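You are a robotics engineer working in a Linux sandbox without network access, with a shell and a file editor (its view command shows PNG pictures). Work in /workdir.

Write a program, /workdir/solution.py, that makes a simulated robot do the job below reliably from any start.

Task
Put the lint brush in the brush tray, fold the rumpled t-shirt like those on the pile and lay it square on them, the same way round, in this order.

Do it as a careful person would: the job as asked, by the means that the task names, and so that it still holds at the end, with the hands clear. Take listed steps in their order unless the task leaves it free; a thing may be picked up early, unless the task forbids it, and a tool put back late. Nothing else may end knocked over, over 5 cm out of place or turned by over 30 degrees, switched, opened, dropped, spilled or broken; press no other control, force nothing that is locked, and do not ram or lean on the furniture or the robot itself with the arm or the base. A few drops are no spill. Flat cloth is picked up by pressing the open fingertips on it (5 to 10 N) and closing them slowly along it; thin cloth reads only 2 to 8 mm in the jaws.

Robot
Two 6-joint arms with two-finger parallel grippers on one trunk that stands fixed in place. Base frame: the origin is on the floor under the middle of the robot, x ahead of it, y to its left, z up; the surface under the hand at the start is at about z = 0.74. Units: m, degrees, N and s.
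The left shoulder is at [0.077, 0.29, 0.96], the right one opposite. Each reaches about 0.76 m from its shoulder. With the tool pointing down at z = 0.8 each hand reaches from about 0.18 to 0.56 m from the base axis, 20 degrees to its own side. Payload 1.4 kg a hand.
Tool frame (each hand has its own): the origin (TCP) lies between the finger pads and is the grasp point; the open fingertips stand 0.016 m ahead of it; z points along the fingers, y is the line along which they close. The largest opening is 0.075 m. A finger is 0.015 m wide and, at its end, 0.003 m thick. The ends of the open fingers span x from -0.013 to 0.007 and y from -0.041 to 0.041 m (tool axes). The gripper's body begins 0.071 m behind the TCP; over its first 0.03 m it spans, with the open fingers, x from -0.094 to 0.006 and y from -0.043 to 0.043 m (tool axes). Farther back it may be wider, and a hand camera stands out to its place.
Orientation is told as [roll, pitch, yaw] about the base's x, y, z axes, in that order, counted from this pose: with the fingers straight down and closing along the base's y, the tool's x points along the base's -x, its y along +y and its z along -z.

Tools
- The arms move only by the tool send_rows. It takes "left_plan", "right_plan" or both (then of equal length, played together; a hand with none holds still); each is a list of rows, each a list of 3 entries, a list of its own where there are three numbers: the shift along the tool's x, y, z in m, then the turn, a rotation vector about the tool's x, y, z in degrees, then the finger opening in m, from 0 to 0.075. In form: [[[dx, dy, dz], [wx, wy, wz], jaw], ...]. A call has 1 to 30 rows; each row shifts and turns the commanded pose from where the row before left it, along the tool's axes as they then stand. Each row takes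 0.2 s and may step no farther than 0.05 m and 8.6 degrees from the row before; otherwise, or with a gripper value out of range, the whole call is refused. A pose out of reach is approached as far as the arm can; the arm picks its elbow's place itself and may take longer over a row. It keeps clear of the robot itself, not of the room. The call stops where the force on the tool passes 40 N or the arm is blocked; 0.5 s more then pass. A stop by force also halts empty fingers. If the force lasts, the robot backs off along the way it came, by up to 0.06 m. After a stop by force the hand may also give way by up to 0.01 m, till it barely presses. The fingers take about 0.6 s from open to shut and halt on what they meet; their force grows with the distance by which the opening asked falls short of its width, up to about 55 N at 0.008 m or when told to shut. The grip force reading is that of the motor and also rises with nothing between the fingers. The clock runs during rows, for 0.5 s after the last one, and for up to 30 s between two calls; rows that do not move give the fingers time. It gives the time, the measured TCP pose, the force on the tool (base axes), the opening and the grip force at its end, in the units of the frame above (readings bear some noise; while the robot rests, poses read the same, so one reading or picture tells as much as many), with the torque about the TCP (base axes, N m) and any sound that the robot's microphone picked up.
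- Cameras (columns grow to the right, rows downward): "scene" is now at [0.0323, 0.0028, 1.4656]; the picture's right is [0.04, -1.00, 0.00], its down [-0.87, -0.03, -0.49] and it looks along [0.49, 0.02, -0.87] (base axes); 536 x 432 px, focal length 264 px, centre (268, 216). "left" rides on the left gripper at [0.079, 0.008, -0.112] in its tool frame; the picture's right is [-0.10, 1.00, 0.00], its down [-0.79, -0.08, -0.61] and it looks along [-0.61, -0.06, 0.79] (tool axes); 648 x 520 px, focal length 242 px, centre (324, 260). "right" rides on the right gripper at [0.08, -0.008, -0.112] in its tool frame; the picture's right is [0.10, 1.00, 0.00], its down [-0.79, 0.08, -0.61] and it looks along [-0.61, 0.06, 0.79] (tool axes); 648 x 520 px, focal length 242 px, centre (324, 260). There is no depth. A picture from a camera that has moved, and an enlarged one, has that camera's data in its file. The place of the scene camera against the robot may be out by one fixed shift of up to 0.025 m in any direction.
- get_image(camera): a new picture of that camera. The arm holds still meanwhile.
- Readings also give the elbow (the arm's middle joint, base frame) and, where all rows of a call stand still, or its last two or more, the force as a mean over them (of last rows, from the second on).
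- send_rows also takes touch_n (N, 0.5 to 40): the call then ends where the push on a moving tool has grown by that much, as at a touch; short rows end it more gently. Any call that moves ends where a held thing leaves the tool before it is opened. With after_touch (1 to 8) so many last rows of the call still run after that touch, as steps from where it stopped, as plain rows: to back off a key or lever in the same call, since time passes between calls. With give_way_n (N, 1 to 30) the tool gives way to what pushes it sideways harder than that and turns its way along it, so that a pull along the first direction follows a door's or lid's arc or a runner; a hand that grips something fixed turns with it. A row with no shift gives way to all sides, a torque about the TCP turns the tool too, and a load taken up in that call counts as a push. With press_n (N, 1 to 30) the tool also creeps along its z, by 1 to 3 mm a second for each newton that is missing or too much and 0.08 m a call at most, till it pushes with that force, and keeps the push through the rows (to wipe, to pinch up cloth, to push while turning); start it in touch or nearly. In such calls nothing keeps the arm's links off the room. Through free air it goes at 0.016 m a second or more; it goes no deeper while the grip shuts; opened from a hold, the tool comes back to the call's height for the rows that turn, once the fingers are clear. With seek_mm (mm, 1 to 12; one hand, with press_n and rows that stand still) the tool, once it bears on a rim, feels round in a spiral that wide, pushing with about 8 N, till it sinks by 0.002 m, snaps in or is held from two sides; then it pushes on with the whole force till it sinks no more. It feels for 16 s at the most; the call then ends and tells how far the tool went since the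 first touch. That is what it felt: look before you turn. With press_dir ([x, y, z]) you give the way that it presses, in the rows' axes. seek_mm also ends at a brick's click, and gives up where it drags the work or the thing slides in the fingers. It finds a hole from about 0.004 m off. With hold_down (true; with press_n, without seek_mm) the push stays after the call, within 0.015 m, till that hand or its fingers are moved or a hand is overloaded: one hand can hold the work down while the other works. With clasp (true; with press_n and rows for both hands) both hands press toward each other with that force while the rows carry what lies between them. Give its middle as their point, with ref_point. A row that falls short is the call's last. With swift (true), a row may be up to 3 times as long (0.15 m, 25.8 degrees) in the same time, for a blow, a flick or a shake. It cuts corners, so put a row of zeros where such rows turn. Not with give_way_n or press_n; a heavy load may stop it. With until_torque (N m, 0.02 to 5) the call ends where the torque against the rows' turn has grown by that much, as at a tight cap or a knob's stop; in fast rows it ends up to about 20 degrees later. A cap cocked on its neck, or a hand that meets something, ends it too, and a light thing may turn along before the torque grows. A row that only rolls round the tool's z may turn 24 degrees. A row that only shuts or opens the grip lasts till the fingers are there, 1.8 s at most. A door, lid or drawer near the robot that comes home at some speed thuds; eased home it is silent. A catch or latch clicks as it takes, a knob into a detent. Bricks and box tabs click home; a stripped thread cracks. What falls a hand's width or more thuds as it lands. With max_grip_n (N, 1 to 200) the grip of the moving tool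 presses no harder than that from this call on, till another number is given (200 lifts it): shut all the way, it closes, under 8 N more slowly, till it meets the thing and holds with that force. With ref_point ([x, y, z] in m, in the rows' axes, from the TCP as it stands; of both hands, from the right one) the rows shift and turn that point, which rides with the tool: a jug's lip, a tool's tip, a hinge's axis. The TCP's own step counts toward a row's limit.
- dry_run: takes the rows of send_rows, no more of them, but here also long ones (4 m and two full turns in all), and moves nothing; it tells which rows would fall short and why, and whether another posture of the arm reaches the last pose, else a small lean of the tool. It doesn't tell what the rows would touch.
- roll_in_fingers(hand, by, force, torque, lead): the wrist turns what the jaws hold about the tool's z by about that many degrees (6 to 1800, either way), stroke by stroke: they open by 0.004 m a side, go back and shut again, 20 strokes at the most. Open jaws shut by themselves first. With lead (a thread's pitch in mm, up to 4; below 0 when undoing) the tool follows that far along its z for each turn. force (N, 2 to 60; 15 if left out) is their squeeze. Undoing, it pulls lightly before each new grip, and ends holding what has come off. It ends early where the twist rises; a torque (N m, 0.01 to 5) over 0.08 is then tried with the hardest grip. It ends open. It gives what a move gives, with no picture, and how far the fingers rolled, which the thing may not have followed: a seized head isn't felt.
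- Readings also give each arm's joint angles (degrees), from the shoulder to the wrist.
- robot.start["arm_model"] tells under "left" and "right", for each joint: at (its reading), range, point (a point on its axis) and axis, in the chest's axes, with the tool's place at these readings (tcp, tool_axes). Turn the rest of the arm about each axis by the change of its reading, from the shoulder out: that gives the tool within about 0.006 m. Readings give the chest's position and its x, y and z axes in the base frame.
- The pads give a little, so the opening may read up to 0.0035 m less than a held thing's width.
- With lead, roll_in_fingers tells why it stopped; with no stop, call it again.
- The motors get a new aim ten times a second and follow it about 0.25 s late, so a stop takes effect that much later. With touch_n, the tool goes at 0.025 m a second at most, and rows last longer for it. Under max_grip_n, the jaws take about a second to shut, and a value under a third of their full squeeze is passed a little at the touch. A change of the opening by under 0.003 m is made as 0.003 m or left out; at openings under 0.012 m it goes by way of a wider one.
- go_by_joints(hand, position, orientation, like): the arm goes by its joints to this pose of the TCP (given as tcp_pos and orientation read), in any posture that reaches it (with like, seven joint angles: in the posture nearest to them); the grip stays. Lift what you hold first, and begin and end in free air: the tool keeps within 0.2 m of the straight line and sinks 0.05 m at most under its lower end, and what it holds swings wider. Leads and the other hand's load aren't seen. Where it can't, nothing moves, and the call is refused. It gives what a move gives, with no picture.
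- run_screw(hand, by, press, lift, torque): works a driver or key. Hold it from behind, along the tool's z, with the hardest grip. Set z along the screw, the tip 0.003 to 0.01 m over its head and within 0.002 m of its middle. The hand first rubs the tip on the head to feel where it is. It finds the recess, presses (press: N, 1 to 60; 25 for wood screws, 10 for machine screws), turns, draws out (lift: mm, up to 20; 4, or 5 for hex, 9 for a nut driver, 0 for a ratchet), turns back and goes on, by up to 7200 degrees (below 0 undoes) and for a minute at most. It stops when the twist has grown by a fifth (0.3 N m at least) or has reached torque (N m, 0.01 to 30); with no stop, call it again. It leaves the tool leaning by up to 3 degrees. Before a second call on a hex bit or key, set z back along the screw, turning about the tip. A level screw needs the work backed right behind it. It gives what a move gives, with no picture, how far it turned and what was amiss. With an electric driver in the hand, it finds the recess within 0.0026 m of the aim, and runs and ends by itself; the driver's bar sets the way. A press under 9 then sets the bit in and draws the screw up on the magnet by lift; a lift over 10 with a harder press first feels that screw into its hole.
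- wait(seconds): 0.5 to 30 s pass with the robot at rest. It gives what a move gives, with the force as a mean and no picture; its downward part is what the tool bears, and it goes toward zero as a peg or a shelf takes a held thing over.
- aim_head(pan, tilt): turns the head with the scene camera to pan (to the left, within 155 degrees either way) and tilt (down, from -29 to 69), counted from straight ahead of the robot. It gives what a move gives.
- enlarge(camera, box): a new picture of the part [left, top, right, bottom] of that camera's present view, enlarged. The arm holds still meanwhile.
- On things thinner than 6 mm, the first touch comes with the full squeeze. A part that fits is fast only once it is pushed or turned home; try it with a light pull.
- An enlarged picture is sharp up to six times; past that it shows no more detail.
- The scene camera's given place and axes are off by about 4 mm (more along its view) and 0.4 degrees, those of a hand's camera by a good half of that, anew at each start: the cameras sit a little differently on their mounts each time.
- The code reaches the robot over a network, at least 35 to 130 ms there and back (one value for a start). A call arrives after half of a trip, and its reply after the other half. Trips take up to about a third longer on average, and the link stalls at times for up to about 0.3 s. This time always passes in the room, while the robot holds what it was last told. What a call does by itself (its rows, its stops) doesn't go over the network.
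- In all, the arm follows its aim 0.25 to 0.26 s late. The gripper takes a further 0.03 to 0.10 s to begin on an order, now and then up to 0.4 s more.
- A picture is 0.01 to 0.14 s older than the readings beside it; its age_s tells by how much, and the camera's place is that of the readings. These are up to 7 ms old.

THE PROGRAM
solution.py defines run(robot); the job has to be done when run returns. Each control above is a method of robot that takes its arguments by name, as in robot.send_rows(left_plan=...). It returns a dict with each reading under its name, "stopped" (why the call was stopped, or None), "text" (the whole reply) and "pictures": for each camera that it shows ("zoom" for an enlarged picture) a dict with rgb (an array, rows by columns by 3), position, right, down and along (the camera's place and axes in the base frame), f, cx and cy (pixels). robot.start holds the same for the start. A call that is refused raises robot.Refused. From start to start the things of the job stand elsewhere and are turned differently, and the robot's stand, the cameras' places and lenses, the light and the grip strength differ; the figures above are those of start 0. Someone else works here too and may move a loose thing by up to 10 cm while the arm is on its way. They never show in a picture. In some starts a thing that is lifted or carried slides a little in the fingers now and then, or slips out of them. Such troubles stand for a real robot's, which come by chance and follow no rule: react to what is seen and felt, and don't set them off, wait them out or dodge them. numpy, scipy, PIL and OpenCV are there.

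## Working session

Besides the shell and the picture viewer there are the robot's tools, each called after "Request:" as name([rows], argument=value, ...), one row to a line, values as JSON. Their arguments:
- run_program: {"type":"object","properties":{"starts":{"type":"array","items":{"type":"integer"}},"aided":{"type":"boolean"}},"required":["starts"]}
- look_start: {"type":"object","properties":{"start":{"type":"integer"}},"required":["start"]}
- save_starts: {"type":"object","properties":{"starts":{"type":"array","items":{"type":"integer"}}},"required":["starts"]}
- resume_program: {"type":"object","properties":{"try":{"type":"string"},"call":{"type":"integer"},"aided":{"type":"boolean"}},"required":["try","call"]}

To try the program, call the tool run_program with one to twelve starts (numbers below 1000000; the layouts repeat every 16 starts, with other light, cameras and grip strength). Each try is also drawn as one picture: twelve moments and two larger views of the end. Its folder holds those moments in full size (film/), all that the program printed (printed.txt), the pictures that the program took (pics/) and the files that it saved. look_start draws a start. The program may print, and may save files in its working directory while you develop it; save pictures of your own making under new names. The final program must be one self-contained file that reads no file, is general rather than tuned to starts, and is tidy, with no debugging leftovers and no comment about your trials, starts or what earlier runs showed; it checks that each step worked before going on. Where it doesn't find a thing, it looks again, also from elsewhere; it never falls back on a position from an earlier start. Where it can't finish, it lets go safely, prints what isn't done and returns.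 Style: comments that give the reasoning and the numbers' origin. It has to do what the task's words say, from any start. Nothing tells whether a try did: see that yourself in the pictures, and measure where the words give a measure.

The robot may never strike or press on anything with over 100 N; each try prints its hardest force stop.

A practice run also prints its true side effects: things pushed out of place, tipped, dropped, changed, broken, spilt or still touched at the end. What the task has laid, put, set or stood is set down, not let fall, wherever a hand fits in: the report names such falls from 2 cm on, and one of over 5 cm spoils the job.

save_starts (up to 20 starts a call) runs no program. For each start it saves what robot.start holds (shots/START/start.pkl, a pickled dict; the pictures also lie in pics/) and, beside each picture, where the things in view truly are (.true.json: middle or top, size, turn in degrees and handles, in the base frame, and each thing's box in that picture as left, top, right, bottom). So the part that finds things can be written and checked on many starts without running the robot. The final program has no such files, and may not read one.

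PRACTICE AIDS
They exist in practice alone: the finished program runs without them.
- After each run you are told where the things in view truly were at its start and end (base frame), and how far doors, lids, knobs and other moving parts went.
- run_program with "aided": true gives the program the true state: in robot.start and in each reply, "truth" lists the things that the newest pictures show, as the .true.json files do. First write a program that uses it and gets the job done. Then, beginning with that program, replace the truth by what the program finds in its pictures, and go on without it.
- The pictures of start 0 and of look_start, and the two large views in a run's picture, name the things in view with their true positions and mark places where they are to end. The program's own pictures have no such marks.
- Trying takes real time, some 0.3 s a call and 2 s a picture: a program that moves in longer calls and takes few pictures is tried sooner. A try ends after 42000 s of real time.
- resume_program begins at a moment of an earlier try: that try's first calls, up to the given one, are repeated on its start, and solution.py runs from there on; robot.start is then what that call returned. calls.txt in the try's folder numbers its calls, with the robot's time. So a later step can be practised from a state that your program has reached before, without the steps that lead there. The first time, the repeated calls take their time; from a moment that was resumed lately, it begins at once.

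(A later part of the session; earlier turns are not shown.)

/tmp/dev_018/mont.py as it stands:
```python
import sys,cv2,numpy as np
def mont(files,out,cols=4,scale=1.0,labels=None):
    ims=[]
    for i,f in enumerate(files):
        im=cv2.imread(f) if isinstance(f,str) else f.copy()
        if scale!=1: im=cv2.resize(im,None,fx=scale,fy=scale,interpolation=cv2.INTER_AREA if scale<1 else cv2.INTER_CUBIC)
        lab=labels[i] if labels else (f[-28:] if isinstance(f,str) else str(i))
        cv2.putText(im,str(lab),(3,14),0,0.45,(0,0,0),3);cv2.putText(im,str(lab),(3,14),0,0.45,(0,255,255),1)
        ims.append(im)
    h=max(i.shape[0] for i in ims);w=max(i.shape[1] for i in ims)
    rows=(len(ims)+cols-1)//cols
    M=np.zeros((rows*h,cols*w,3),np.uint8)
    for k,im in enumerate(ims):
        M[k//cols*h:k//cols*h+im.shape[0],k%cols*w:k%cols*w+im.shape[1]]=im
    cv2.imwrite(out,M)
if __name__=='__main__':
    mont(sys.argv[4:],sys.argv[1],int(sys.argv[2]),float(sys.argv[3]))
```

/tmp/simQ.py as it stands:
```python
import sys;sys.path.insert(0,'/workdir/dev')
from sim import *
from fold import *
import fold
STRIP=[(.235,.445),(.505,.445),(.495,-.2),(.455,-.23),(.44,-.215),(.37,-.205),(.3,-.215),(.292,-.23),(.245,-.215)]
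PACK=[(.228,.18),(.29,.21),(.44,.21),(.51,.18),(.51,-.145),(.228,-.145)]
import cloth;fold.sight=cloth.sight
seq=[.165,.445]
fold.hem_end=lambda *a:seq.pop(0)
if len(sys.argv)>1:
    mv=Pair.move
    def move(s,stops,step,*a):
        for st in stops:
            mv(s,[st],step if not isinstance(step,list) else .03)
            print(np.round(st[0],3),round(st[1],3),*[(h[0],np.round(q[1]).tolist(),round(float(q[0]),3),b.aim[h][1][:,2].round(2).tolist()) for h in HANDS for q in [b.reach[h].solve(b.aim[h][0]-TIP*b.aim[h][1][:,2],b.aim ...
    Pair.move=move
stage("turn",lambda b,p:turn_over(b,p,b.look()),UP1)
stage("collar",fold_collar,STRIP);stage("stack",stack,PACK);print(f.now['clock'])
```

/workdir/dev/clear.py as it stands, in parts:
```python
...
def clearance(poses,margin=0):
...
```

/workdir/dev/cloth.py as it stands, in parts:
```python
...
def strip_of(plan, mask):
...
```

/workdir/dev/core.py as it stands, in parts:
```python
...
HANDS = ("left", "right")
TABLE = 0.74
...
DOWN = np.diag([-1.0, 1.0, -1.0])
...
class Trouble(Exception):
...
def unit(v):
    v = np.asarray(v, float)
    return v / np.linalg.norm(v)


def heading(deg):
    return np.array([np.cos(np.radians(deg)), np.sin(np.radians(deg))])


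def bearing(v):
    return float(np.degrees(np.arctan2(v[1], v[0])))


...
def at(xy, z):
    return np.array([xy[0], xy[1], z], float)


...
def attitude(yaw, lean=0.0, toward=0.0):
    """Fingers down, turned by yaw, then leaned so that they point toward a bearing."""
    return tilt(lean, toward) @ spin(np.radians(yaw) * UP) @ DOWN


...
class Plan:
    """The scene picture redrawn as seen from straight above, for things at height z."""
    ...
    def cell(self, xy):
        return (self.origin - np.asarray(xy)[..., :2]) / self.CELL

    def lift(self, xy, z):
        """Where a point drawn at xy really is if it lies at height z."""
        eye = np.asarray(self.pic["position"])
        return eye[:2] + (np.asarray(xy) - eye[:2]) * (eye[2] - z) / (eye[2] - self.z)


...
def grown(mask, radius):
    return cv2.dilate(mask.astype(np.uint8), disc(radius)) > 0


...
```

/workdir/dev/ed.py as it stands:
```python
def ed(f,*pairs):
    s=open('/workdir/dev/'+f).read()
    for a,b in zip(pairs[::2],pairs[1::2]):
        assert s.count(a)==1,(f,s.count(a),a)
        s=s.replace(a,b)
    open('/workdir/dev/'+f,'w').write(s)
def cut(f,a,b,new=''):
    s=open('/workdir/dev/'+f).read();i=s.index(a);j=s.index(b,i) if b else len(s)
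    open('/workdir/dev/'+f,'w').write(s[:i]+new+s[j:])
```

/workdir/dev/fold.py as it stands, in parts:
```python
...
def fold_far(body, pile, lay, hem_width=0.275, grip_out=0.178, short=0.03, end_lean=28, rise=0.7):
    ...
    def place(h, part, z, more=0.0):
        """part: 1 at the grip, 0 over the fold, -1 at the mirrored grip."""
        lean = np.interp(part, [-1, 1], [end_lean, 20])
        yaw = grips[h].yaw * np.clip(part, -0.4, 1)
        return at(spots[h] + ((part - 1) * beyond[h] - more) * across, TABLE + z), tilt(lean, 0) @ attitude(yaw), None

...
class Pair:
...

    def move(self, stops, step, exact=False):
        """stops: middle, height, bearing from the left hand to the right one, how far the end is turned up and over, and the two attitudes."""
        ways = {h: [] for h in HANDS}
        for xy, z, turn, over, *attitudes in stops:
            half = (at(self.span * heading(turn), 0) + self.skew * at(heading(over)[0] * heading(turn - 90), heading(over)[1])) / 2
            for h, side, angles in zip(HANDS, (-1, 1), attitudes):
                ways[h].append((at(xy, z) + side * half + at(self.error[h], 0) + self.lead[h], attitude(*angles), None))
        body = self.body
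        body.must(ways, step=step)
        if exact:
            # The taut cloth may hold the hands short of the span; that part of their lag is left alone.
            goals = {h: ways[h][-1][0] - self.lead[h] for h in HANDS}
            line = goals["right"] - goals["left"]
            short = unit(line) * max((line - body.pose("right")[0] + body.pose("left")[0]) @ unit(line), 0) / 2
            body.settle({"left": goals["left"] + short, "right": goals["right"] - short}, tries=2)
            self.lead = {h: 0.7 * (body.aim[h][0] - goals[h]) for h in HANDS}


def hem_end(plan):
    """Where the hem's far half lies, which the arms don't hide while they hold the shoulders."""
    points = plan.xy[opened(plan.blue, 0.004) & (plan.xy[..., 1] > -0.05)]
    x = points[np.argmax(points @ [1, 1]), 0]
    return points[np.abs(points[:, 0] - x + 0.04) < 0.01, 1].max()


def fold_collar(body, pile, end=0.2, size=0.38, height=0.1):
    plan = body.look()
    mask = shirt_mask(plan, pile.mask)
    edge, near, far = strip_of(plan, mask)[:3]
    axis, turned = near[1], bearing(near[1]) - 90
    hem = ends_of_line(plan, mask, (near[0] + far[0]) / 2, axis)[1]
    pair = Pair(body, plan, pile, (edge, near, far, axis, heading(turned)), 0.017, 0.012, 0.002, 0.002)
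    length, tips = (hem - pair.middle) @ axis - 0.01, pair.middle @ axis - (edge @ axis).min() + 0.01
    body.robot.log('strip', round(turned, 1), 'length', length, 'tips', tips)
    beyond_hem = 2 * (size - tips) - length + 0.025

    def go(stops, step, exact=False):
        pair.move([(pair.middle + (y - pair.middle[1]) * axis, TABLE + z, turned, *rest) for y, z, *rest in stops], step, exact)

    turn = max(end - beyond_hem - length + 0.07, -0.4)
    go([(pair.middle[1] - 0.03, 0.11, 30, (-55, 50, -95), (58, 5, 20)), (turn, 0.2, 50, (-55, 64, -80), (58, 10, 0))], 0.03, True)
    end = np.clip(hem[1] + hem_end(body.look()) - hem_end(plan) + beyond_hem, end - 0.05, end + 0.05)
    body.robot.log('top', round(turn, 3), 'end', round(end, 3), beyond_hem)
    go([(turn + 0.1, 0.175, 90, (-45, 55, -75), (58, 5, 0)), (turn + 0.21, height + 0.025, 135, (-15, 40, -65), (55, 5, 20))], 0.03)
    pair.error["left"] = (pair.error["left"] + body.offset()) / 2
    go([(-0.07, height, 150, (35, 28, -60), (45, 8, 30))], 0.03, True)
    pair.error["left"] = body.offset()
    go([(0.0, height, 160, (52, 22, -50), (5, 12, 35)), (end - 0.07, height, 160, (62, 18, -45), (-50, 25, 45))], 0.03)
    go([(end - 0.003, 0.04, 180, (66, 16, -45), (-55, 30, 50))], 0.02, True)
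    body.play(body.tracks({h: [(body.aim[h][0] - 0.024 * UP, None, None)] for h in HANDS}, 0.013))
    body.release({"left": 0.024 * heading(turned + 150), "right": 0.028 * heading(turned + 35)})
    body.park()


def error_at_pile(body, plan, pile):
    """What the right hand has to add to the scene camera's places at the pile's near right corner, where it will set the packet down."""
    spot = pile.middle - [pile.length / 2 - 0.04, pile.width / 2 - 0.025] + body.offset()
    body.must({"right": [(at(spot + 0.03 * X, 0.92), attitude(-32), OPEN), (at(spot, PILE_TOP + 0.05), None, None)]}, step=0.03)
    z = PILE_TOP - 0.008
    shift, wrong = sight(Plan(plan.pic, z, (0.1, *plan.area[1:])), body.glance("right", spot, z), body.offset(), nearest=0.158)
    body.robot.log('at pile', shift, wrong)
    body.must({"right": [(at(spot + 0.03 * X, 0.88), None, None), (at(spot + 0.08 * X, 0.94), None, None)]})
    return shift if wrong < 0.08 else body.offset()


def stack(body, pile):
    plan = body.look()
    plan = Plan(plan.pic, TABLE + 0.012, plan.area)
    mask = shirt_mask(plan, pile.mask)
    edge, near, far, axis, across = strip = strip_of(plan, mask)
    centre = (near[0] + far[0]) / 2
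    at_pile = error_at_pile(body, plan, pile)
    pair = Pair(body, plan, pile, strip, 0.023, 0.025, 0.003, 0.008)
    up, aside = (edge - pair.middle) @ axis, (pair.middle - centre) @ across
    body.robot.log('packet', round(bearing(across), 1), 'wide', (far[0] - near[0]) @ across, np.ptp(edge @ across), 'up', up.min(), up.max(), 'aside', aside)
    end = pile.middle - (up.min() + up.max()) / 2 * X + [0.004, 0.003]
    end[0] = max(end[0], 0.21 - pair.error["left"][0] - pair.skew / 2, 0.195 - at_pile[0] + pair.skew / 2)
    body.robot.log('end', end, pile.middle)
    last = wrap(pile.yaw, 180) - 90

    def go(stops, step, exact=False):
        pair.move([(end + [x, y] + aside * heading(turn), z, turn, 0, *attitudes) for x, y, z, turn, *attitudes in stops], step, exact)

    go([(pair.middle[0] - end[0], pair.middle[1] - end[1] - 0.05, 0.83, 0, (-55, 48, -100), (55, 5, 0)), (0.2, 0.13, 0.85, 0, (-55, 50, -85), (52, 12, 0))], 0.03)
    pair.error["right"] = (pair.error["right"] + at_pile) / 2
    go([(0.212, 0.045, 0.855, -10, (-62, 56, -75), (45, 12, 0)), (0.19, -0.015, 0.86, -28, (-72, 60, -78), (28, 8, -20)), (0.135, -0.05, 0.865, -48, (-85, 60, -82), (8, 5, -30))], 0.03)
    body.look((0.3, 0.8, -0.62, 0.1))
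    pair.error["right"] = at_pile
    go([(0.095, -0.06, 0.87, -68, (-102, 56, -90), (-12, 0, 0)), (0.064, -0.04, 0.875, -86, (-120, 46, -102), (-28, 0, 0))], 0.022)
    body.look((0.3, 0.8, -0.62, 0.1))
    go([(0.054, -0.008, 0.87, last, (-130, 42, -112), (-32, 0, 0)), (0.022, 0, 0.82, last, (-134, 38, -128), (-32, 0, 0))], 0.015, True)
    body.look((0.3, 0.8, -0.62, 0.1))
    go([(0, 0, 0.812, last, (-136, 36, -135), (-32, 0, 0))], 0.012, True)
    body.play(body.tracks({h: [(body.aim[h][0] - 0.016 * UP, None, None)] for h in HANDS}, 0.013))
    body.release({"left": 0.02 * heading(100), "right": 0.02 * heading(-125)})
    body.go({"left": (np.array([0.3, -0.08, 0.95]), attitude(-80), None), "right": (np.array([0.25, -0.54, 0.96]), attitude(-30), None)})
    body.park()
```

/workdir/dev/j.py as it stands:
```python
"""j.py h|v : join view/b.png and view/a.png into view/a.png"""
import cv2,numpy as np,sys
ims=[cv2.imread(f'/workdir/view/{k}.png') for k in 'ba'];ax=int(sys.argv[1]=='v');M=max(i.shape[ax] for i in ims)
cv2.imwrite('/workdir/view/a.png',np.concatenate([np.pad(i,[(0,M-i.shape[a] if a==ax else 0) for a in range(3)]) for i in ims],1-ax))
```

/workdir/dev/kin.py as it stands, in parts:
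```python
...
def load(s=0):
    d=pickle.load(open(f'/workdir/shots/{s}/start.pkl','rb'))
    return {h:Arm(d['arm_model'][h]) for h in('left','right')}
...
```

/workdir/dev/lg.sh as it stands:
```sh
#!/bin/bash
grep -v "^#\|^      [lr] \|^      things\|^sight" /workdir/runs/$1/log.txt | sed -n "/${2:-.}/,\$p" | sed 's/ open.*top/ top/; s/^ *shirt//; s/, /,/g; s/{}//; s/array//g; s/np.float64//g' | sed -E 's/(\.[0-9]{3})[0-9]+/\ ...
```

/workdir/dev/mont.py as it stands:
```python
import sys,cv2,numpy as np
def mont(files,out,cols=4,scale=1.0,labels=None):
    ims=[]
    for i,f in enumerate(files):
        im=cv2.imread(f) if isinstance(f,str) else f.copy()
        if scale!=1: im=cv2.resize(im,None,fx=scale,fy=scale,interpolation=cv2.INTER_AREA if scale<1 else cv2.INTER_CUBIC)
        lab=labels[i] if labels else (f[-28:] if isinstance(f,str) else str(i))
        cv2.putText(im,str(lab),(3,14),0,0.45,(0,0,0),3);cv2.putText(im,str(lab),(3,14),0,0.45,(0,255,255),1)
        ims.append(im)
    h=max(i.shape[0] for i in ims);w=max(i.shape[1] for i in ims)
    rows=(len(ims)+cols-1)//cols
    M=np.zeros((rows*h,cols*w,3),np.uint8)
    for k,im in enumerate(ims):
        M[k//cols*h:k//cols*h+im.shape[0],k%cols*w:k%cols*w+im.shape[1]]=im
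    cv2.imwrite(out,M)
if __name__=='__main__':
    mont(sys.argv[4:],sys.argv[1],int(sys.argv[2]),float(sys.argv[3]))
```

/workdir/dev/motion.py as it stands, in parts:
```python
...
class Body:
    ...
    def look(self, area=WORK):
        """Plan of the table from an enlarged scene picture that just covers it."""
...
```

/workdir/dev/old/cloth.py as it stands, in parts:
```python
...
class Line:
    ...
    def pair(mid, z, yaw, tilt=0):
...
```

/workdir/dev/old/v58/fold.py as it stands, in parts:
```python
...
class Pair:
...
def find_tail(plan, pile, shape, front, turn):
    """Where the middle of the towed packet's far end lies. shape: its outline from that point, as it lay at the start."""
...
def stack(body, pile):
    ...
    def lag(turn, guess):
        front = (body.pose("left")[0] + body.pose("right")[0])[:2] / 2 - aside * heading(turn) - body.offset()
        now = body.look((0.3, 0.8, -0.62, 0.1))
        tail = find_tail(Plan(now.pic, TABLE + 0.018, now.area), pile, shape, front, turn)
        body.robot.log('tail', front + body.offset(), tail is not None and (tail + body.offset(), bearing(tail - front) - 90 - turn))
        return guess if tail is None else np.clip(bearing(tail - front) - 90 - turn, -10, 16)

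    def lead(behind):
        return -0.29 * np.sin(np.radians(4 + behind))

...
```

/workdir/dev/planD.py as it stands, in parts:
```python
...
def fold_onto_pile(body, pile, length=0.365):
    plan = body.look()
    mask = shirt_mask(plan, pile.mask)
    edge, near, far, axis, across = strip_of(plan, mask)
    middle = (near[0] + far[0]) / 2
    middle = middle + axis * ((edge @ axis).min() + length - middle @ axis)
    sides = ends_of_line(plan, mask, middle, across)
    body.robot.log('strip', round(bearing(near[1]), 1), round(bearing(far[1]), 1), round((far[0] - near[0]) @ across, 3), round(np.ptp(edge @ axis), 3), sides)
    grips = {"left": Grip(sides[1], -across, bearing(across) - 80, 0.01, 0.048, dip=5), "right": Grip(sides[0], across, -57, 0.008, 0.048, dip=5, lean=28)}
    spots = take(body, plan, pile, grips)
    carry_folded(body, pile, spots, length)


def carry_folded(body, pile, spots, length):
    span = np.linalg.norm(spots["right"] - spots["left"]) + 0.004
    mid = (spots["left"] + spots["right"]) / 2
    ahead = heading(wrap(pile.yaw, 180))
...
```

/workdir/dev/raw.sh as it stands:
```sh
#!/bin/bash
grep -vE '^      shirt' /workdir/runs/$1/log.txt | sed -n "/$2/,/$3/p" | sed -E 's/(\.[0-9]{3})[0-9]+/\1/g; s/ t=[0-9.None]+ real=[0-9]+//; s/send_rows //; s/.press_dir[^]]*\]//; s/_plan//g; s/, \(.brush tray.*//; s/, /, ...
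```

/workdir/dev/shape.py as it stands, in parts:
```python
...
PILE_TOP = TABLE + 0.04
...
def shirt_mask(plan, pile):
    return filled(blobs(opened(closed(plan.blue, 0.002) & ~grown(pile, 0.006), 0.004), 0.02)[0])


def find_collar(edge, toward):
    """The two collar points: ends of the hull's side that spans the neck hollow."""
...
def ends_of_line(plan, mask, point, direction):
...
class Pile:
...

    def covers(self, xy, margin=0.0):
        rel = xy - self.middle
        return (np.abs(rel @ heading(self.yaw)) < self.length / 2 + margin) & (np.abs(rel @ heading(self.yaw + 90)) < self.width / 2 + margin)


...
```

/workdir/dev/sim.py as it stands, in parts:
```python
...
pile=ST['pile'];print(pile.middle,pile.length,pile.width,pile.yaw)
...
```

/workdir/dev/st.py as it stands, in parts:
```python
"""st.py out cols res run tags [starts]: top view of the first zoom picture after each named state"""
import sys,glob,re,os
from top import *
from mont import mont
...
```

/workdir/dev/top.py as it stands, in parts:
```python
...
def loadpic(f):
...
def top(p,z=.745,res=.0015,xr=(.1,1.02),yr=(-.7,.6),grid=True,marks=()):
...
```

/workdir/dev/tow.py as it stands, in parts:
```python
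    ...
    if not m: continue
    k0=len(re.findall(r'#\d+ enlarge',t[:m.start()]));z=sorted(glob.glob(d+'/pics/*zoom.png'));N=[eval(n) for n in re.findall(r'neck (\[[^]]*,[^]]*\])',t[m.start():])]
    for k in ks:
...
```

```bash
cd /workdir; X1=.62 Y0=-.26 python3 dev/st.py view/b.png 6 .003 060 strip,packet; cd dev; python3 fin.py 5 .0014 '060_start3[01345]'; python3 j.py v; cat > fs.py <<'E'
"""fs.py pattern: summary of the stacking"""
import sys,glob,re,pickle;sys.path.insert(0,'/workdir/dev')
from fold import *
for pat in sys.argv[1:]:
  for d in sorted(glob.glob('/workdir/runs/'+pat)):
    t=open(d+'/log.txt').read()
    if 'state done' not in t: continue
    st=pickle.load(open(d+'/state_done.pkl','rb'));off=np.median(st['shifts'],axis=0);s=t.split('state packet')[1]
    mm=lambda x:' '.join(str(round(1000*float(v))) for v in re.findall(r'-?\d+\.\d*(?:e-\d+)?',str(x)))
    g=lambda k:re.search('^'+k+' (.*)',s,re.M).group(1)
    c=np.array(eval(re.findall(r'corners (\[\[.*\]\])',s)[-1]))
    print(d[-2:],'off',mm(off),'| pair',mm(g('pair')).split(' ',4)[4],'| atpile',mm(g('at pile')),'| pk',g('packet')[:4],mm(g('packet')[4:]),'| end',mm(g('end')),'| w',mm(re.findall(r'width (\S+)',s)),'| corners',mm(c[:,:2].tolist()),'top',re.findall(r' top (\S+)',s)[-1])
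E
python3 fs.py '060*'; ./raw.sh 060_start32 '^pair' '^#17[0]' 420
```

```text
30 off -6 -8 | pair 236 12 7 -3 -13 -5 | atpile -10 -11 10 | pk 6.0  287 306 -38 334 0 | end 221 -387 365 -390 | w 6 5 | corners 208 -247 174 -523 509 -521 505 -262 top 0.822
31 off -16 -4 | pair 215 -4 -10 -5 -16 0 | atpile -14 -3 12 | pk 4.3  279 296 -36 327 0 | end 228 -394 370 -397 | w 6 5 | corners 503 -256 198 -262 194 -521 550 -482 top 0.822
33 off -15 -2 | pair 227 -6 -5 6 -16 -1 | atpile -11 -8 9 | pk 5.8  300 307 -42 321 0 | end 231 -393 366 -396 | w 7 6 | corners 508 -281 196 -261 190 -526 505 -538 top 0.824
34 off 0 9 | pair 220 -8 -12 -14 -8 6 | atpile -4 11 10 | pk 9.0  277 298 -42 328 1 | end 226 -403 365 -406 | w 6 4 | corners 213 -266 185 -524 498 -563 534 -317 top 0.822
35 off -4 1 | pair 221 -10 -8 0 -9 5 | atpile -6 -7 14 | pk -1.3 308 318 -47 322 8 | end 226 -401 360 -404 | w 7 3 | corners 464 -232 175 -276 210 -542 529 -513 top 0.821

pair [ 0.311 -0.166] [ 0.510 -0.155] 0.197 0.000 {left: ([-0.015,-0.018]),right: ([-0.006,-0.000])}
strip 3.0 length 0.620 tips 0.055
#163 {left: 11,right: 11} l [0.309,-0.403,0.951] [-100.0,-69.4,20.9] F [-5.9,18.2,2.5] w 0.003 g 32.7 r [0.508,-0.397,0.957] [-9.7,-5.3,58.3] F [-5.0,1.6,-3.3] w 0.003 g 34.0
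#164 {left: 1} l [0.309,-0.407,0.943] [-100.2,-69.4,21.0] F [-4.0,11.4,0.8] w 0.003 g 32.9
#165 {left: 1} l [0.309,-0.407,0.941] [-100.0,-69.4,20.9] F [-2.9,8.6,1.3] w 0.003 g 33.2
#166 enlarge {camera: scene,box: [73,123,507,334]}
 things-corners [[0.466,0.164,0.746],[0.253,0.126,0.756],[0.317,-0.434,0.916],[0.501,-0.431,0.941]] [0.409,-0.194,0.797]
 things [(lint brush,[0.732,-0.4,0.756],-71.0,0,[0.185,0.048,0.025])
top -0.4 end 0.208 0.053
#167 {left: 12,right: 12} !!right hand out of reach,approached as far as the arm can: row 9 (row 9: the arm would meet the other arm; short by 0.003 m and 0.0 degrees) l [0.296,-0.272,0.898] [-34.9,-37.0,-21.4] F [6.3,-11.8,-1.2] w 0.003 g 32.8 r [0.504,-0.256,0.926] [-3.5,-2.8,57.1] F [0.9,0.6,-0.3] w 0.003 g 33.4
#168 {left: 8,right: 8} l [0.318,-0.288,0.829] [-37.5,-38.6,-19.1] F [-3.3,8.3,4.4] w 0.003 g 32.4 r [0.514,-0.256,0.801] [-5.2,-4.1,57.0] F [-6.1,-0.8,12.8] w 0.003 g 33.4
#169 {left: 1,right: 1} l [0.317,-0.294,0.835] [-39.6,-39.5,-18.3] F [0.3,-3.4,1.3] w 0.045 g 0.1 r [0.533,-0.252,0.795] [-7.8,-6.8,57.5] F [-1.4,0.3,8.8] w 0.045 g 0.1
#170 {left: 4,right: 4} !!left hand out of reach,approached as far as the arm can: row 3 (row 3: the arm would meet the other arm; short by 0.012 m and 0.0 degrees)
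```

View /workdir/view/a.png

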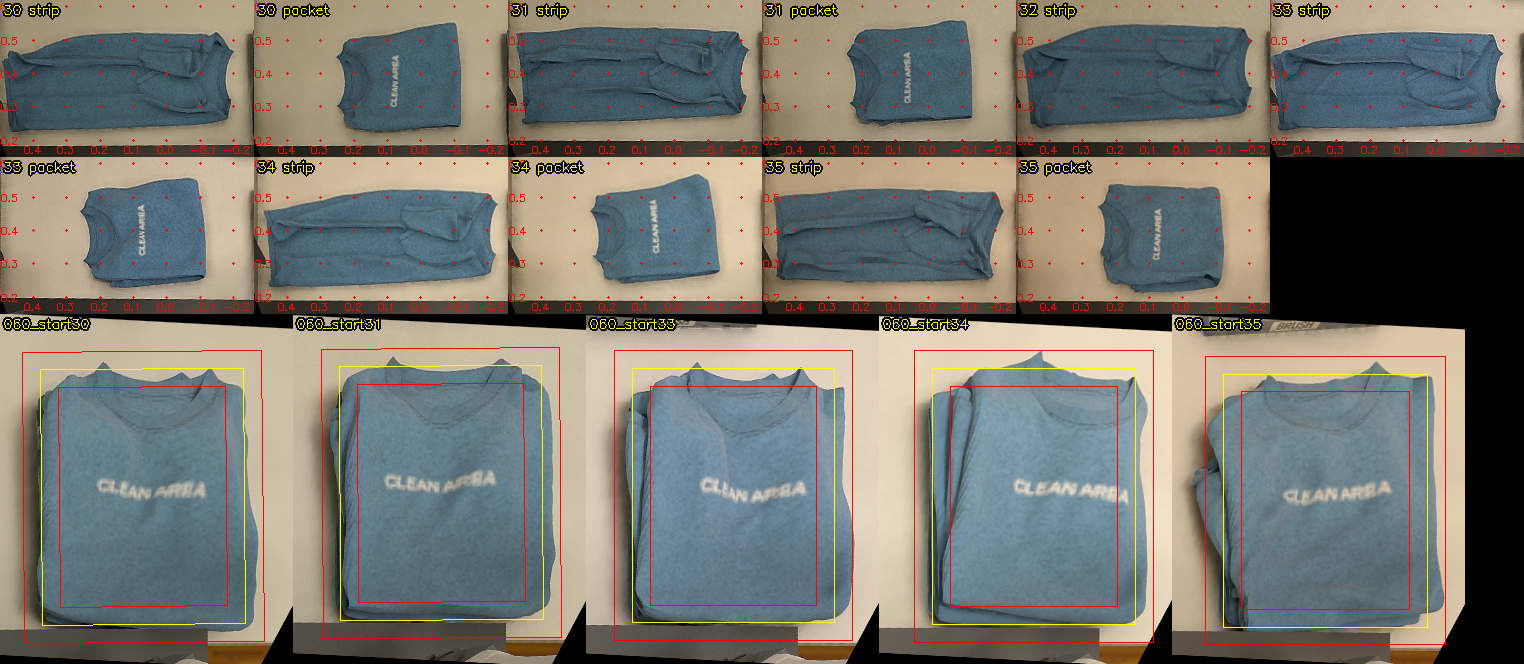

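```bash
cd /workdir/dev; K=-1,0,1,2 C=4 python3 - <<'E'
import sys,glob,re,os
from top import *
from mont import mont
ims=[];lab=[]
for s in (34,35):
    d=f'/workdir/runs/060_start{s}';t=open(d+'/log.txt').read();m=re.search('^packet ',t,re.M)
    k0=len(re.findall(r'#\d+ enlarge',t[:m.start()]));z=sorted(glob.glob(d+'/pics/*zoom.png'))
    for k,zz,yr in ((-2,.745,(-.25,.3)),(-1,.752,(-.2,.35)),(0,.77,(-.62,-.07)),(2,.785,(-.65,-.1))):
        p=loadpic(z[k0+k]);p['position']=p['position']+[.004,.001,-.013]
        ims.append(top(p,z=zz,res=.0016,xr=(.17,.65),yr=yr));lab.append(str(s))
mont(ims,'/workdir/view/a.png',4,1,lab)
E
for s in 31 34 35; do ./lg.sh 060_start$s 'state strip' | grep -E '^ \[|^strip|^pair' | cut -c1-125; echo; done; cat clear.py
```

```text
 [[0.296,0.418,0.745],[0.437,0.456,0.751],[0.429,-0.092,0.76],[0.447,-0.067,0.747]] neck [0.39,-0.198,0.742] top 0.778
pair [ 0.304 -0.180] [ 0.498  -0.160] 0.192 -0.012 {'left': ([-0.009,-0.008]),'right': ([-0.008, 0.004])}
strip 2.3 length 0.618 tips 0.060
 [[0.3,0.114,0.746],[0.441,0.155,0.751],[0.446,-0.337,0.883],[0.46,-0.333,0.86]] neck [0.407,-0.423,0.917] top 0.964
 [[0.3,0.123,0.745],[0.442,0.166,0.75],[0.409,0.026,0.745],[0.416,0.107,0.765]] neck [0.375,0.218,0.742] top 0.785
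pair [ 0.293  -0.101] [ 0.515 -0.080] 0.215 -0.004 {'left': ([-0.010,-0.005]),'right': ([-0.016,-0.000])}
 [[0.45,-0.236,0.761],[0.566,-0.319,0.763],[0.451,-0.381,0.787],[0.511,-0.333,0.798]] neck [0.559,-0.251,0.742] top 0.894
 [[0.454,-0.301,0.784],[0.517,-0.441,0.788],[0.377,-0.436,0.785],[0.454,-0.425,0.797]] neck [0.555,-0.375,0.776] top 0.906
 [[0.456,-0.304,0.784],[0.498,-0.452,0.788],[0.362,-0.422,0.784],[0.438,-0.425,0.799]] neck [0.546,-0.394,0.781] top 0.847
 [[0.453,-0.309,0.785],[0.48,-0.459,0.788],[0.347,-0.419,0.784],[0.422,-0.429,0.8]] neck [0.532,-0.407,0.781] top 0.822

 [[0.298,0.401,0.747],[0.382,0.442,0.752],[0.434,-0.093,0.76],[0.424,-0.078,0.745]] neck [0.401,-0.199,0.742] top 0.78
pair [ 0.299 -0.191] [ 0.485 -0.179] 0.184 -0.002 {'left': ([-0.011,-0.023]),'right': ([0.000,0.010])}
strip 2.9 length 0.633 tips 0.052
 [[0.314,0.105,0.747],[0.401,0.149,0.753],[0.406,-0.261,0.815],[0.453,-0.333,0.861]] neck [0.425,-0.419,0.921] top 0.963
 [[0.314,0.123,0.748],[0.399,0.17,0.751],[0.378,0.023,0.745],[0.43,0.117,0.775]] neck [0.387,0.236,0.742] top 0.788
pair [ 0.300 -0.100] [ 0.523 -0.057] 0.219 -0.007 {'left': ([-0.012,-0.014]),'right': ([-0.008, 0.005])}
 [[0.469,-0.268,0.788],[0.559,-0.32,0.78],[0.427,-0.381,0.784],[0.527,-0.381,0.816]] neck [0.581,-0.293,0.742] top 0.899
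 [[0.459,-0.352,0.785],[0.509,-0.443,0.79],[0.364,-0.423,0.785],[0.448,-0.476,0.816]] neck [0.562,-0.44,0.767] top 0.913
 [[0.458,-0.354,0.785],[0.49,-0.455,0.79],[0.353,-0.404,0.784],[0.42,-0.475,0.814]] neck [0.546,-0.463,0.781] top 0.853
 [[0.448,-0.355,0.784],[0.473,-0.458,0.791],[0.338,-0.4,0.784],[0.401,-0.475,0.813]] neck [0.527,-0.469,0.781] top 0.822

 [[0.306,0.436,0.759],[0.392,0.44,0.746],[0.421,-0.111,0.757],[0.436,-0.067,0.749]] neck [0.373,-0.185,0.742] top 0.783
pair [ 0.291 -0.174] [ 0.489 -0.171] 0.195 -0.003 {'left': ([-0.005,-0.003]),'right': ([0.004,0.012])}
strip -0.1 length 0.619 tips 0.056
 [[0.273,0.134,0.758],[0.363,0.142,0.747],[0.429,-0.355,0.884],[0.433,-0.339,0.839]] neck [0.384,-0.425,0.921] top 0.957
 [[0.275,0.145,0.75],[0.37,0.163,0.746],[0.433,0.051,0.749],[0.417,0.114,0.759]] neck [0.394,0.238,0.742] top 0.795
pair [ 0.261  -0.076] [ 0.490 -0.071] 0.221 -0.009 {'left': ([-0.007, 0.000]),'right': ([-0.009, 0.005])}
 [[0.396,-0.227,0.768],[0.494,-0.265,0.788],[0.467,-0.395,0.792],[0.494,-0.337,0.797]] neck [0.547,-0.268,0.753] top 0.899
 [[0.413,-0.276,0.789],[0.474,-0.361,0.785],[0.388,-0.461,0.794],[0.439,-0.424,0.795]] neck [0.541,-0.377,0.781] top 0.906
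 [[0.419,-0.273,0.789],[0.47,-0.365,0.785],[0.372,-0.451,0.789],[0.427,-0.421,0.796]] neck [0.534,-0.388,0.781] top 0.843
 [[0.42,-0.274,0.789],[0.465,-0.368,0.785],[0.36,-0.448,0.789],[0.417,-0.421,0.797]] neck [0.526,-0.397,0.781] top 0.821

"""capsule model of the arms: clearance between them, to the wall, platform and table"""
import pickle,numpy as np
from core import *
S=pickle.load(open('/workdir/shots/1/start.pkl','rb'))
REACH={h:Reach(S['arm_model'][h],S['chest position']) for h in HANDS}
def parts(h,tcp,R):
    r=REACH[h];wrist=tcp-R@r.tool;out=at(unit(wrist[:2]-r.base),0);z=R[:,2];u=unit([z@out,z[2]])
    v=np.array([np.linalg.norm(wrist[:2]-r.base),wrist[2]])-r.neck*u-r.shoulder;d=np.linalg.norm(v)
    a=np.arccos(np.clip((d*d+r.upper**2-r.fore**2)/(2*d*r.upper),-1,1));e=r.shoulder+r.upper*heading(bearing(v)+np.degrees(a))
    P=lambda q:at(r.base,q[1])+out*q[0]
    T=lambda *q:tcp+R@np.array(q)
    segs={'base':(at(r.base,.89),P(r.shoulder),.05),'upper':(P(r.shoulder),P(e),.045),'fore':(P(e),P(r.shoulder+v),.045),'neck':(P(r.shoulder+v),wrist,.04),
          'hand':(wrist,T(-.044,0,-.105),.036),'rail':(T(-.044,-.025,-.09),T(-.044,.025,-.09),.03),'rail2':(T(-.075,0,-.086),T(-.01,0,-.086),.02),'cam':(T(-.02,0,-.125),T(.08,0,-.115),.018),'finger':(T(-.04,0,-.07),T(0,0,.006),.01)}
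    s=np.linspace(0,1,9)[:,None]
    return {k:(a+(b-a)*s,rad) for k,(a,b,rad) in segs.items()}
def clearance(poses,margin=0):
    P={h:parts(h,*poses[h]) for h in HANDS};out=[]
    for k,(a,ra) in P['left'].items():
        for m,(b,rb) in P['right'].items(): out.append((np.linalg.norm(a[:,None]-b,axis=2).min()-ra-rb-margin-(.02 if margin and 'upper' in (k,m) else 0),f'L{k}-R{m}'))
    for h in HANDS:
        out.append((room(poses[h][0]+TIP*poses[h][1][:,2],poses[h][1])+.008,h+' platform'))
        for k,(a,r) in P[h].items():
            out.append((.495-a[:,1].max()-r+.015,f'{h} {k}-wall'))
            if k!='finger':
                top=np.where((a[:,1]<-.24)&(a[:,0]<.56),.78,.74);out.append(((a[:,2]-top).min()-r+.015,f'{h} {k}-table'))
            if k not in('base','upper'): out.append((np.linalg.norm(a[:,:2]-[0,0],axis=1).min()-r-.04,f'{h} {k}-post'))
    return min(out)
```

View /workdir/view/a.png

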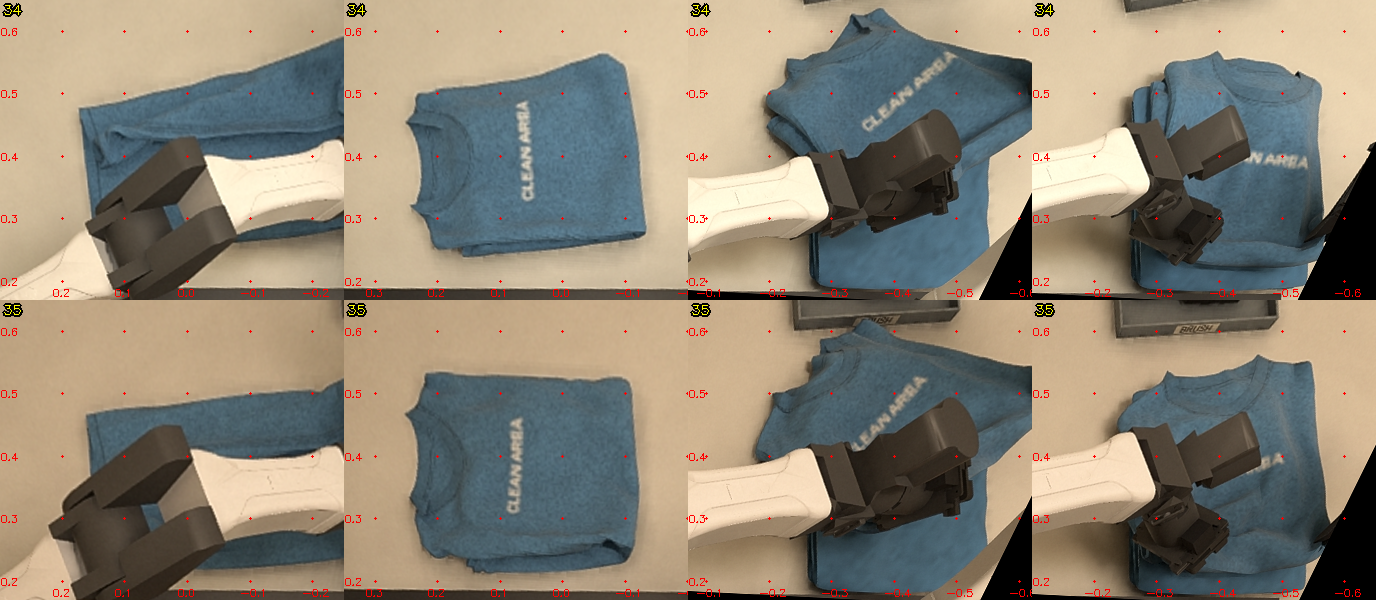

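```bash
cd /workdir/dev; python3 - <<'E'
from ed import *
ed('fold.py','def error_at_pile(','''def find_tail(plan, pile, shape, guess):
    """Where the middle of the packet's collar end lies on the pile. shape: its outline from that point, lying square."""
    free = plan.seen & ((plan.xy[..., 0] > 0.5) | (plan.xy[..., 0] > 0.44) & (plan.xy[..., 1] < pile.middle[1] - 0.09))
    bare = free & ~plan.blue & (plan.light > 0.3)
    packet = free & plan.blue & ~grown(plan.drawn(pile.seen_at(plan)), 0.004)
    votes = (bare.astype(np.float32) - packet) * Plan.CELL ** 2

    def misfit(shift):
        # The hands hold the other end, 0.33 m away, so a shift to the side is a turn about them.
        turn = np.degrees(shift[1] / 0.33)
        return votes[plan.drawn(guess + shift + shape @ np.array([heading(turn), heading(turn + 90)]))].sum() + 0.08 * shift @ shift

    return guess + min(np.mgrid[-0.032:0.033:0.004, -0.06:0.061:0.003].reshape(2, -1).T, key=misfit)


def error_at_pile(''')
ed('core.py','    def lift(self','''    def drawn(self, polygon):
        corners = np.round(self.cell(polygon)[:, ::-1]).astype(np.int32)
        return cv2.fillPoly(np.zeros(self.seen.shape, np.uint8), [corners], 1) > 0

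    def lift(self''')
ed('shape.py','    def covers(self','''    def seen_at(self, plan):
        """Its outline as it is drawn in a plan for another height."""
        eye = plan.pic["position"]
        return eye[:2] + (self.edge - eye[:2]) * (eye[2] - plan.z) / (eye[2] - PILE_TOP + 0.008)

    def covers(self''')
E
cat > /tmp/ft.py <<'E'
import sys,glob,re,pickle,time;sys.path.insert(0,'/workdir/dev')
from fold import *
from top import loadpic
from mont import mont
def P(f,z,area=WORK):
    p=loadpic(f);p['position']=p['position']+[.004,.001,-.013];return Plan(p,z,area)
ims=[];lab=[]
for d in sorted(sum([glob.glob('/workdir/runs/'+a) for a in sys.argv[1:]],[])):
    t=open(d+'/log.txt').read();m=re.search('^packet ',t,re.M)
    if not m: continue
    st=pickle.load(open(d+'/state_packet.pkl','rb'));pile=st['pile'];rx=r'neck (\[[^]]*,[^]]*\])';off=np.array([.3625,-.4])-pile.middle
    k0=len(re.findall(r'#\d+ enlarge',t[:m.start()]));z=sorted(glob.glob(d+'/pics/*zoom.png'));N=[eval(n) for n in re.findall(rx,t[m.start():])];n0=eval(re.findall(rx,t[:m.start()])[-1])
    plan=P(z[k0-1],.752);mask=shirt_mask(plan,pile.mask);edge,near,far,axis,across=strip_of(plan,mask);a0=bearing(across)
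    u=edge@axis;mid=lambda lo,hi:np.mean([np.mean(ends_of_line(plan,mask,s*axis,across),0) for s in np.linspace(lo,hi,7)],0)
    col=find_collar(edge,axis);c=(col[0]+col[1])/2 if col else None
    f,b=mid(u.min()+.04,u.min()+.1),mid(u.max()-.085,u.max()-.055);axis=unit(b-f);across=np.array([axis[1],-axis[0]])
    tail=b+axis*((edge-b)@axis).max();shape=(edge-tail)@np.c_[axis,-across];d0=(n0[:2]-off-tail)@np.c_[axis,-across]
    now=P(z[k0+2],.783,(.42,.64,-.62,-.18));t0=time.time();g=pile.middle+[.21,0];e=find_tail(now,pile,shape,g)
    print(d[-11:],'axis %.1f %.1f %.1f'%(a0,bearing(across),bearing(c-f)-90 if col else 99),'neck',d0.round(3),'est',(e-g).round(3),'true',(N[2][:2]-off-d0-g).round(3),'then',np.subtract(N[-1],N[2])[:2].round(3),round(time.time()-t0,1))
    im=now.rgb[...,::-1].copy();tu=np.degrees((e-g)[1]/.33);im=cv2.resize(im,None,fx=1.3,fy=1.3);cv2.polylines(im,[np.round(1.3*now.cell(e+shape@np.array([heading(tu),heading(tu+90)]))[:,::-1]).astype(np.int32)],True,(0,255,255));ims.append(im);lab.append(d[-2:])
mont(ims,'/workdir/view/a.png',4,1,lab)
E
python3 /tmp/ft.py '059*' '060*'
```

```text
059_start24 axis 7.7 8.4 2.6 neck [-0.022 -0.027] est [ 0.012 -0.006] true [0.006 0.008] then [-0.014 -0.005] 0.0
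059_start25 axis 8.1 8.0 8.0 neck [-0.017 -0.006] est [-0.032 -0.024] true [-0.035 -0.012] then [-0.014 -0.016] 0.0
059_start26 axis 5.3 2.1 99.0 neck [-0.008 -0.034] est [-0.032 -0.018] true [-0.041  0.04 ] then [-0.012 -0.015] 0.0
059_start27 axis 6.9 8.6 10.9 neck [-0.017  0.01 ] est [-0.032 -0.027] true [-0.036  0.015] then [-0.01  -0.015] 0.0
059_start28 axis 1.6 2.1 2.0 neck [-0.019  0.002] est [-0.004 -0.027] true [-0.011 -0.02 ] then [-0.018 -0.005] 0.0
059_start29 axis 5.2 4.3 1.9 neck [-0.02  -0.016] est [-0.032  0.027] true [-0.032  0.027] then [-0.004 -0.005] 0.0
060_start30 axis 6.0 5.7 3.5 neck [-0.024 -0.02 ] est [-0.012 -0.003] true [-0.016  0.015] then [-0.012 -0.014] 0.0
060_start31 axis 4.3 4.1 5.3 neck [-0.014  0.004] est [-0.008 -0.015] true [-0.012  0.002] then [-0.014 -0.013] 0.0
060_start33 axis 5.8 4.5 3.9 neck [-0.015 -0.006] est [-0.016 -0.015] true [-0.02  -0.005] then [-0.014 -0.009] 0.0
060_start34 axis 9.0 8.2 4.7 neck [-0.019 -0.022] est [-0.008 -0.03 ] true [-0.008 -0.041] then [-0.019 -0.006] 0.0
060_start35 axis -1.3 -3.4 -4.8 neck [-0.017 -0.002] est [-0.016 -0.003] true [-0.022  0.014] then [-0.008 -0.009] 0.0
```

View /workdir/view/a.png

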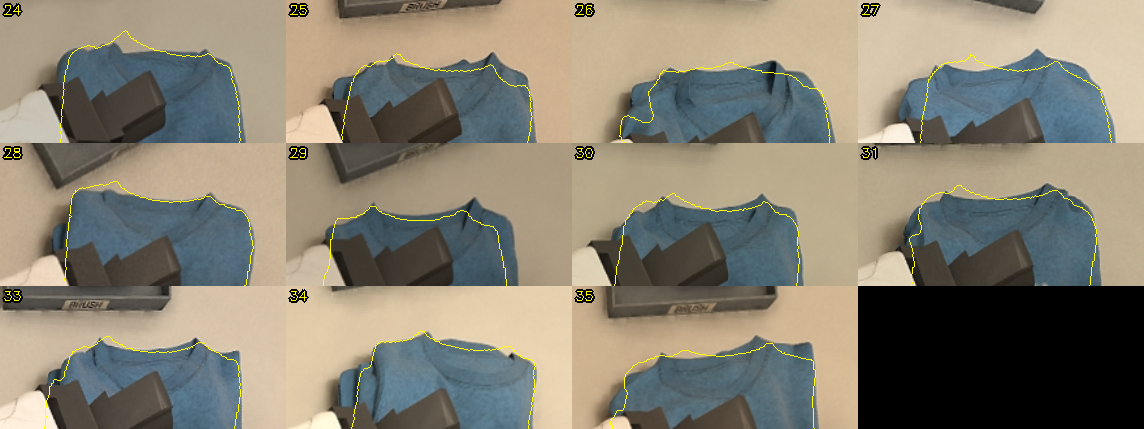

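```bash
cd /workdir/dev; python3 - <<'E'
from ed import *
cut('fold.py','    def move(','        if exact:','''    def move(self, stops, step, exact=False):
        """stops: middle, height, bearing from the left hand to the right one, how far the end is turned up and over, and the two attitudes."""
        ways = {h: [] for h in HANDS}
        for xy, z, turn, over, *attitudes in stops:
            half = (at(self.span * heading(turn), 0) + self.skew * at(heading(over)[0] * heading(turn - 90), heading(over)[1])) / 2
            for h, side, angles in zip(HANDS, (-1, 1), attitudes):
                ways[h].append((at(xy, z) + side * half + at(self.error[h], 0) + self.lead[h], attitude(*angles), None))
        body = self.body
        for attempt in range(4):
            if body.go(ways, step=step):
                break
            if body.now["stopped"] or attempt == 3:
                raise Trouble(body.now["stopped"] or "the arms are in each other's way")
            # The left hand came too near the right upper arm: duck under it and go on to the stops that lie ahead.
            here, points = body.aim["left"][0], [p for p, _, _ in ways["left"]]
            ahead = int(np.argmin(np.linalg.norm(points - here, axis=1)))
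            ahead += ahead + 1 < len(points) and (here - points[ahead]) @ (points[ahead + 1] - points[ahead]) > 0
            ways = {h: [(body.aim[h][0] + [0.015, 0, -0.015], ways[h][ahead][1], None)] + ways[h][ahead:] for h in HANDS}
''')
ed('fold.py','''    x = points[np.argmax(points @ [1, 1]), 0]
    return points[np.abs(points[:, 0] - x + 0.04) < 0.01, 1].max()''','''    x = points[np.argmax(points @ [1, 1]), 0]
    y = points[np.abs(points[:, 0] - x + 0.04) < 0.01, 1].max()
    return np.array([points[np.abs(points[:, 1] - y + 0.04) < 0.01, 0].max(), y])''',
'''    def go(stops, step, exact=False):
        pair.move([(pair.middle + (y - pair.middle[1]) * axis, TABLE + z, turned, *rest) for y, z, *rest in stops], step, exact)
''','''    pair.skew += 0.01
    start = pair.middle

    def go(stops, step, exact=False):
        pair.move([(start + (y - start[1]) * heading(turned + 90), TABLE + z, turned, *rest) for y, z, *rest in stops], step, exact)
''',
'''    end = np.clip(hem[1] + hem_end(body.look()) - hem_end(plan) + beyond_hem, end - 0.05, end + 0.05)
    body.robot.log('top', round(turn, 3), 'end', round(end, 3), beyond_hem)
    go([(turn + 0.1, 0.175, 90, (-45, 55, -75), (58, 5, 0)), (turn + 0.21, height + 0.025, 135, (-15, 40, -65), (55, 5, 20))], 0.03)
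''','''    moved = hem_end(body.look()) - hem_end(plan)
    end = np.clip(hem[1] + moved[1] + beyond_hem, end - 0.05, end + 0.05)
    drift = np.clip(moved @ heading(turned), -0.04, 0.02) - 0.006
    start, turned = start + (turn - start[1]) * axis, turned - np.degrees(drift / (end - turn))
    body.robot.log('top', round(turn, 3), 'end', round(end, 3), beyond_hem, 'drift', drift)
    go([(turn + 0.1, 0.165, 90, (-50, 55, -78), (58, 5, 0)), (turn + 0.21, height + 0.015, 135, (-25, 40, -68), (55, 5, 20))], 0.03)
''',
'''    edge, near, far, axis, across = strip = strip_of(plan, mask)
    centre = (near[0] + far[0]) / 2
''','''    edge, near, far, axis, across = strip_of(plan, mask)
    up = edge @ axis
    centre, tail = (np.mean([ends_of_line(plan, mask, s * axis, across) for s in part], axis=(0, 1))
                    for part in (up.min() + np.linspace(0.04, 0.1, 7), up.max() - np.linspace(0.055, 0.085, 7)))
    centre = centre - 0.003 * across
    collar = find_collar(edge, axis)
    tail = (tail + (collar[0] + collar[1]) / 2) / 2 if collar else tail
    axis = unit(tail - centre)
    across = np.array([axis[1], -axis[0]])
    strip = edge, near, far, axis, across
    shape = (edge - tail) @ np.c_[axis, -across]
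    shape[:, 0] -= shape[:, 0].max()
''',
'''    end[0] = max(end[0], 0.21 - pair.error["left"][0] - pair.skew / 2, 0.195 - at_pile[0] + pair.skew / 2)
''','',
'''(0.212, 0.045, 0.855, -10, (-62, 56, -75), (45, 12, 0)), (0.19, -0.015, 0.86, -28, (-72, 60, -78), (28, 8, -20)), (0.135, -0.05, 0.865, -48,''',
'''(0.203, 0.045, 0.858, -9, (-62, 56, -75), (45, 12, 0)), (0.18, -0.015, 0.866, -26, (-72, 60, -78), (28, 8, -20)), (0.133, -0.048, 0.874, -45,''',
'(0.2, 0.13, 0.85, 0,','(0.195, 0.13, 0.85, 0,',
'(0.095, -0.06, 0.87, -68,','(0.097, -0.058, 0.878, -66,','(0.064, -0.04, 0.875, -86,','(0.069, -0.036, 0.878, -84,',
'''(0.054, -0.008, 0.87, last, (-130, 42, -112), (-32, 0, 0)), (0.022, 0, 0.82, last,''','''(0.058, -0.008, 0.87, last + 1, (-130, 42, -112), (-32, 0, 0)), (0.028, 0, 0.82, last,''',
'''    body.look((0.3, 0.8, -0.62, 0.1))
    go([(0, 0, 0.812, last,''','''    now = body.look((0.3, 0.8, -0.62, 0.1))
    astray = find_tail(Plan(now.pic, PILE_TOP + 0.003, (0.42, 0.64, -0.62, -0.18)), pile, shape, pile.middle + 0.205 * X)[1] - pile.middle[1]
    turn = np.clip(-1.1 * astray / 0.33, -0.13, 0.13)
    ahead = (turn * pair.span - pair.skew) / 2
    end[0] = max(end[0], 0.21 - pair.error["left"][0] + ahead, 0.195 - at_pile[0] - ahead)
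    body.robot.log('astray', astray, end)
    go([(0, 0, 0.812, last + np.degrees(turn),''',
'''        return at(spots[h] + ((part - 1) * beyond[h] - more) * across, TABLE + z)''','''        return at(spots[h] + ((part - 1) * beyond[h] - more) * across + (part - 1) * 0.009 * (h == "right") * axis, TABLE + z)''')
ed('fs.py',"mm(g('end'))","mm(g('astray'))")
E
sed -i 's/^seq=.*/seq=[np.array([.5,.165]),np.array([.515,.445])];fold.find_tail=lambda pl,p,s,g:g+[0,-.02]/' /tmp/simQ.py; python3 /tmp/simQ.py 2>&1 | tail -12; python3 - <<'E'
from clear import *
Rm=lambda o:Rotation.from_euler('xyz',o,degrees=True).as_matrix()@DOWN
print(clearance({'left':(np.array([.296,-.272,.898]),Rm([-34.9,-37,-21.4])),'right':(np.array([.504,-.256,.926]),Rm([-3.5,-2.8,57.1]))},.012))
E
grep -n "clearance(" *.py
```

```text
UNREACH call 47 left 13 [0.213 0.239 0.854] 0.477 [ 13.  28. -26.] 0.04
CLOSE call 47 -0.086 left fore-wall 9 [[0.21, 0.24, 0.76], [0.48, 0.24, 0.77]]
UNREACH call 48 left 29 [0.223 0.255 0.865] 0.368 [  59.   21. -118.] 0.15
CLOSE call 48 -0.117 left fore-wall 28 [[0.22, 0.25, 0.86], [0.44, 0.12, 0.87]]
UNREACH call 49 left 15 [0.244 0.282 0.911] 0.427 [18. 19.  1.] 0.09
CLOSE call 49 -0.108 left fore-wall 0 [[0.22, 0.26, 0.87], [0.43, 0.1, 0.88]]
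-- stack from call 50
CLOSE call 70 -0.003 Lrail-Rupper 11 [[0.26, -0.36, 0.88], [0.43, -0.52, 0.89]]
CLOSE call 71 0.0 Lrail-Rupper 0 [[0.26, -0.35, 0.88], [0.41, -0.52, 0.89]]
CLOSE call 75 0.006 left platform 1 [[0.22, -0.28, 0.8], [0.23, -0.5, 0.81]]
CLOSE call 76 0.006 left platform 3 [[0.21, -0.26, 0.81], [0.22, -0.52, 0.81]]
152.0
(np.float64(0.02718274418621232), 'Lrail-Rupper')
clear.py:16:def clearance(poses,margin=0):
fake.py:23:            c=clearance(pose,.035)
```

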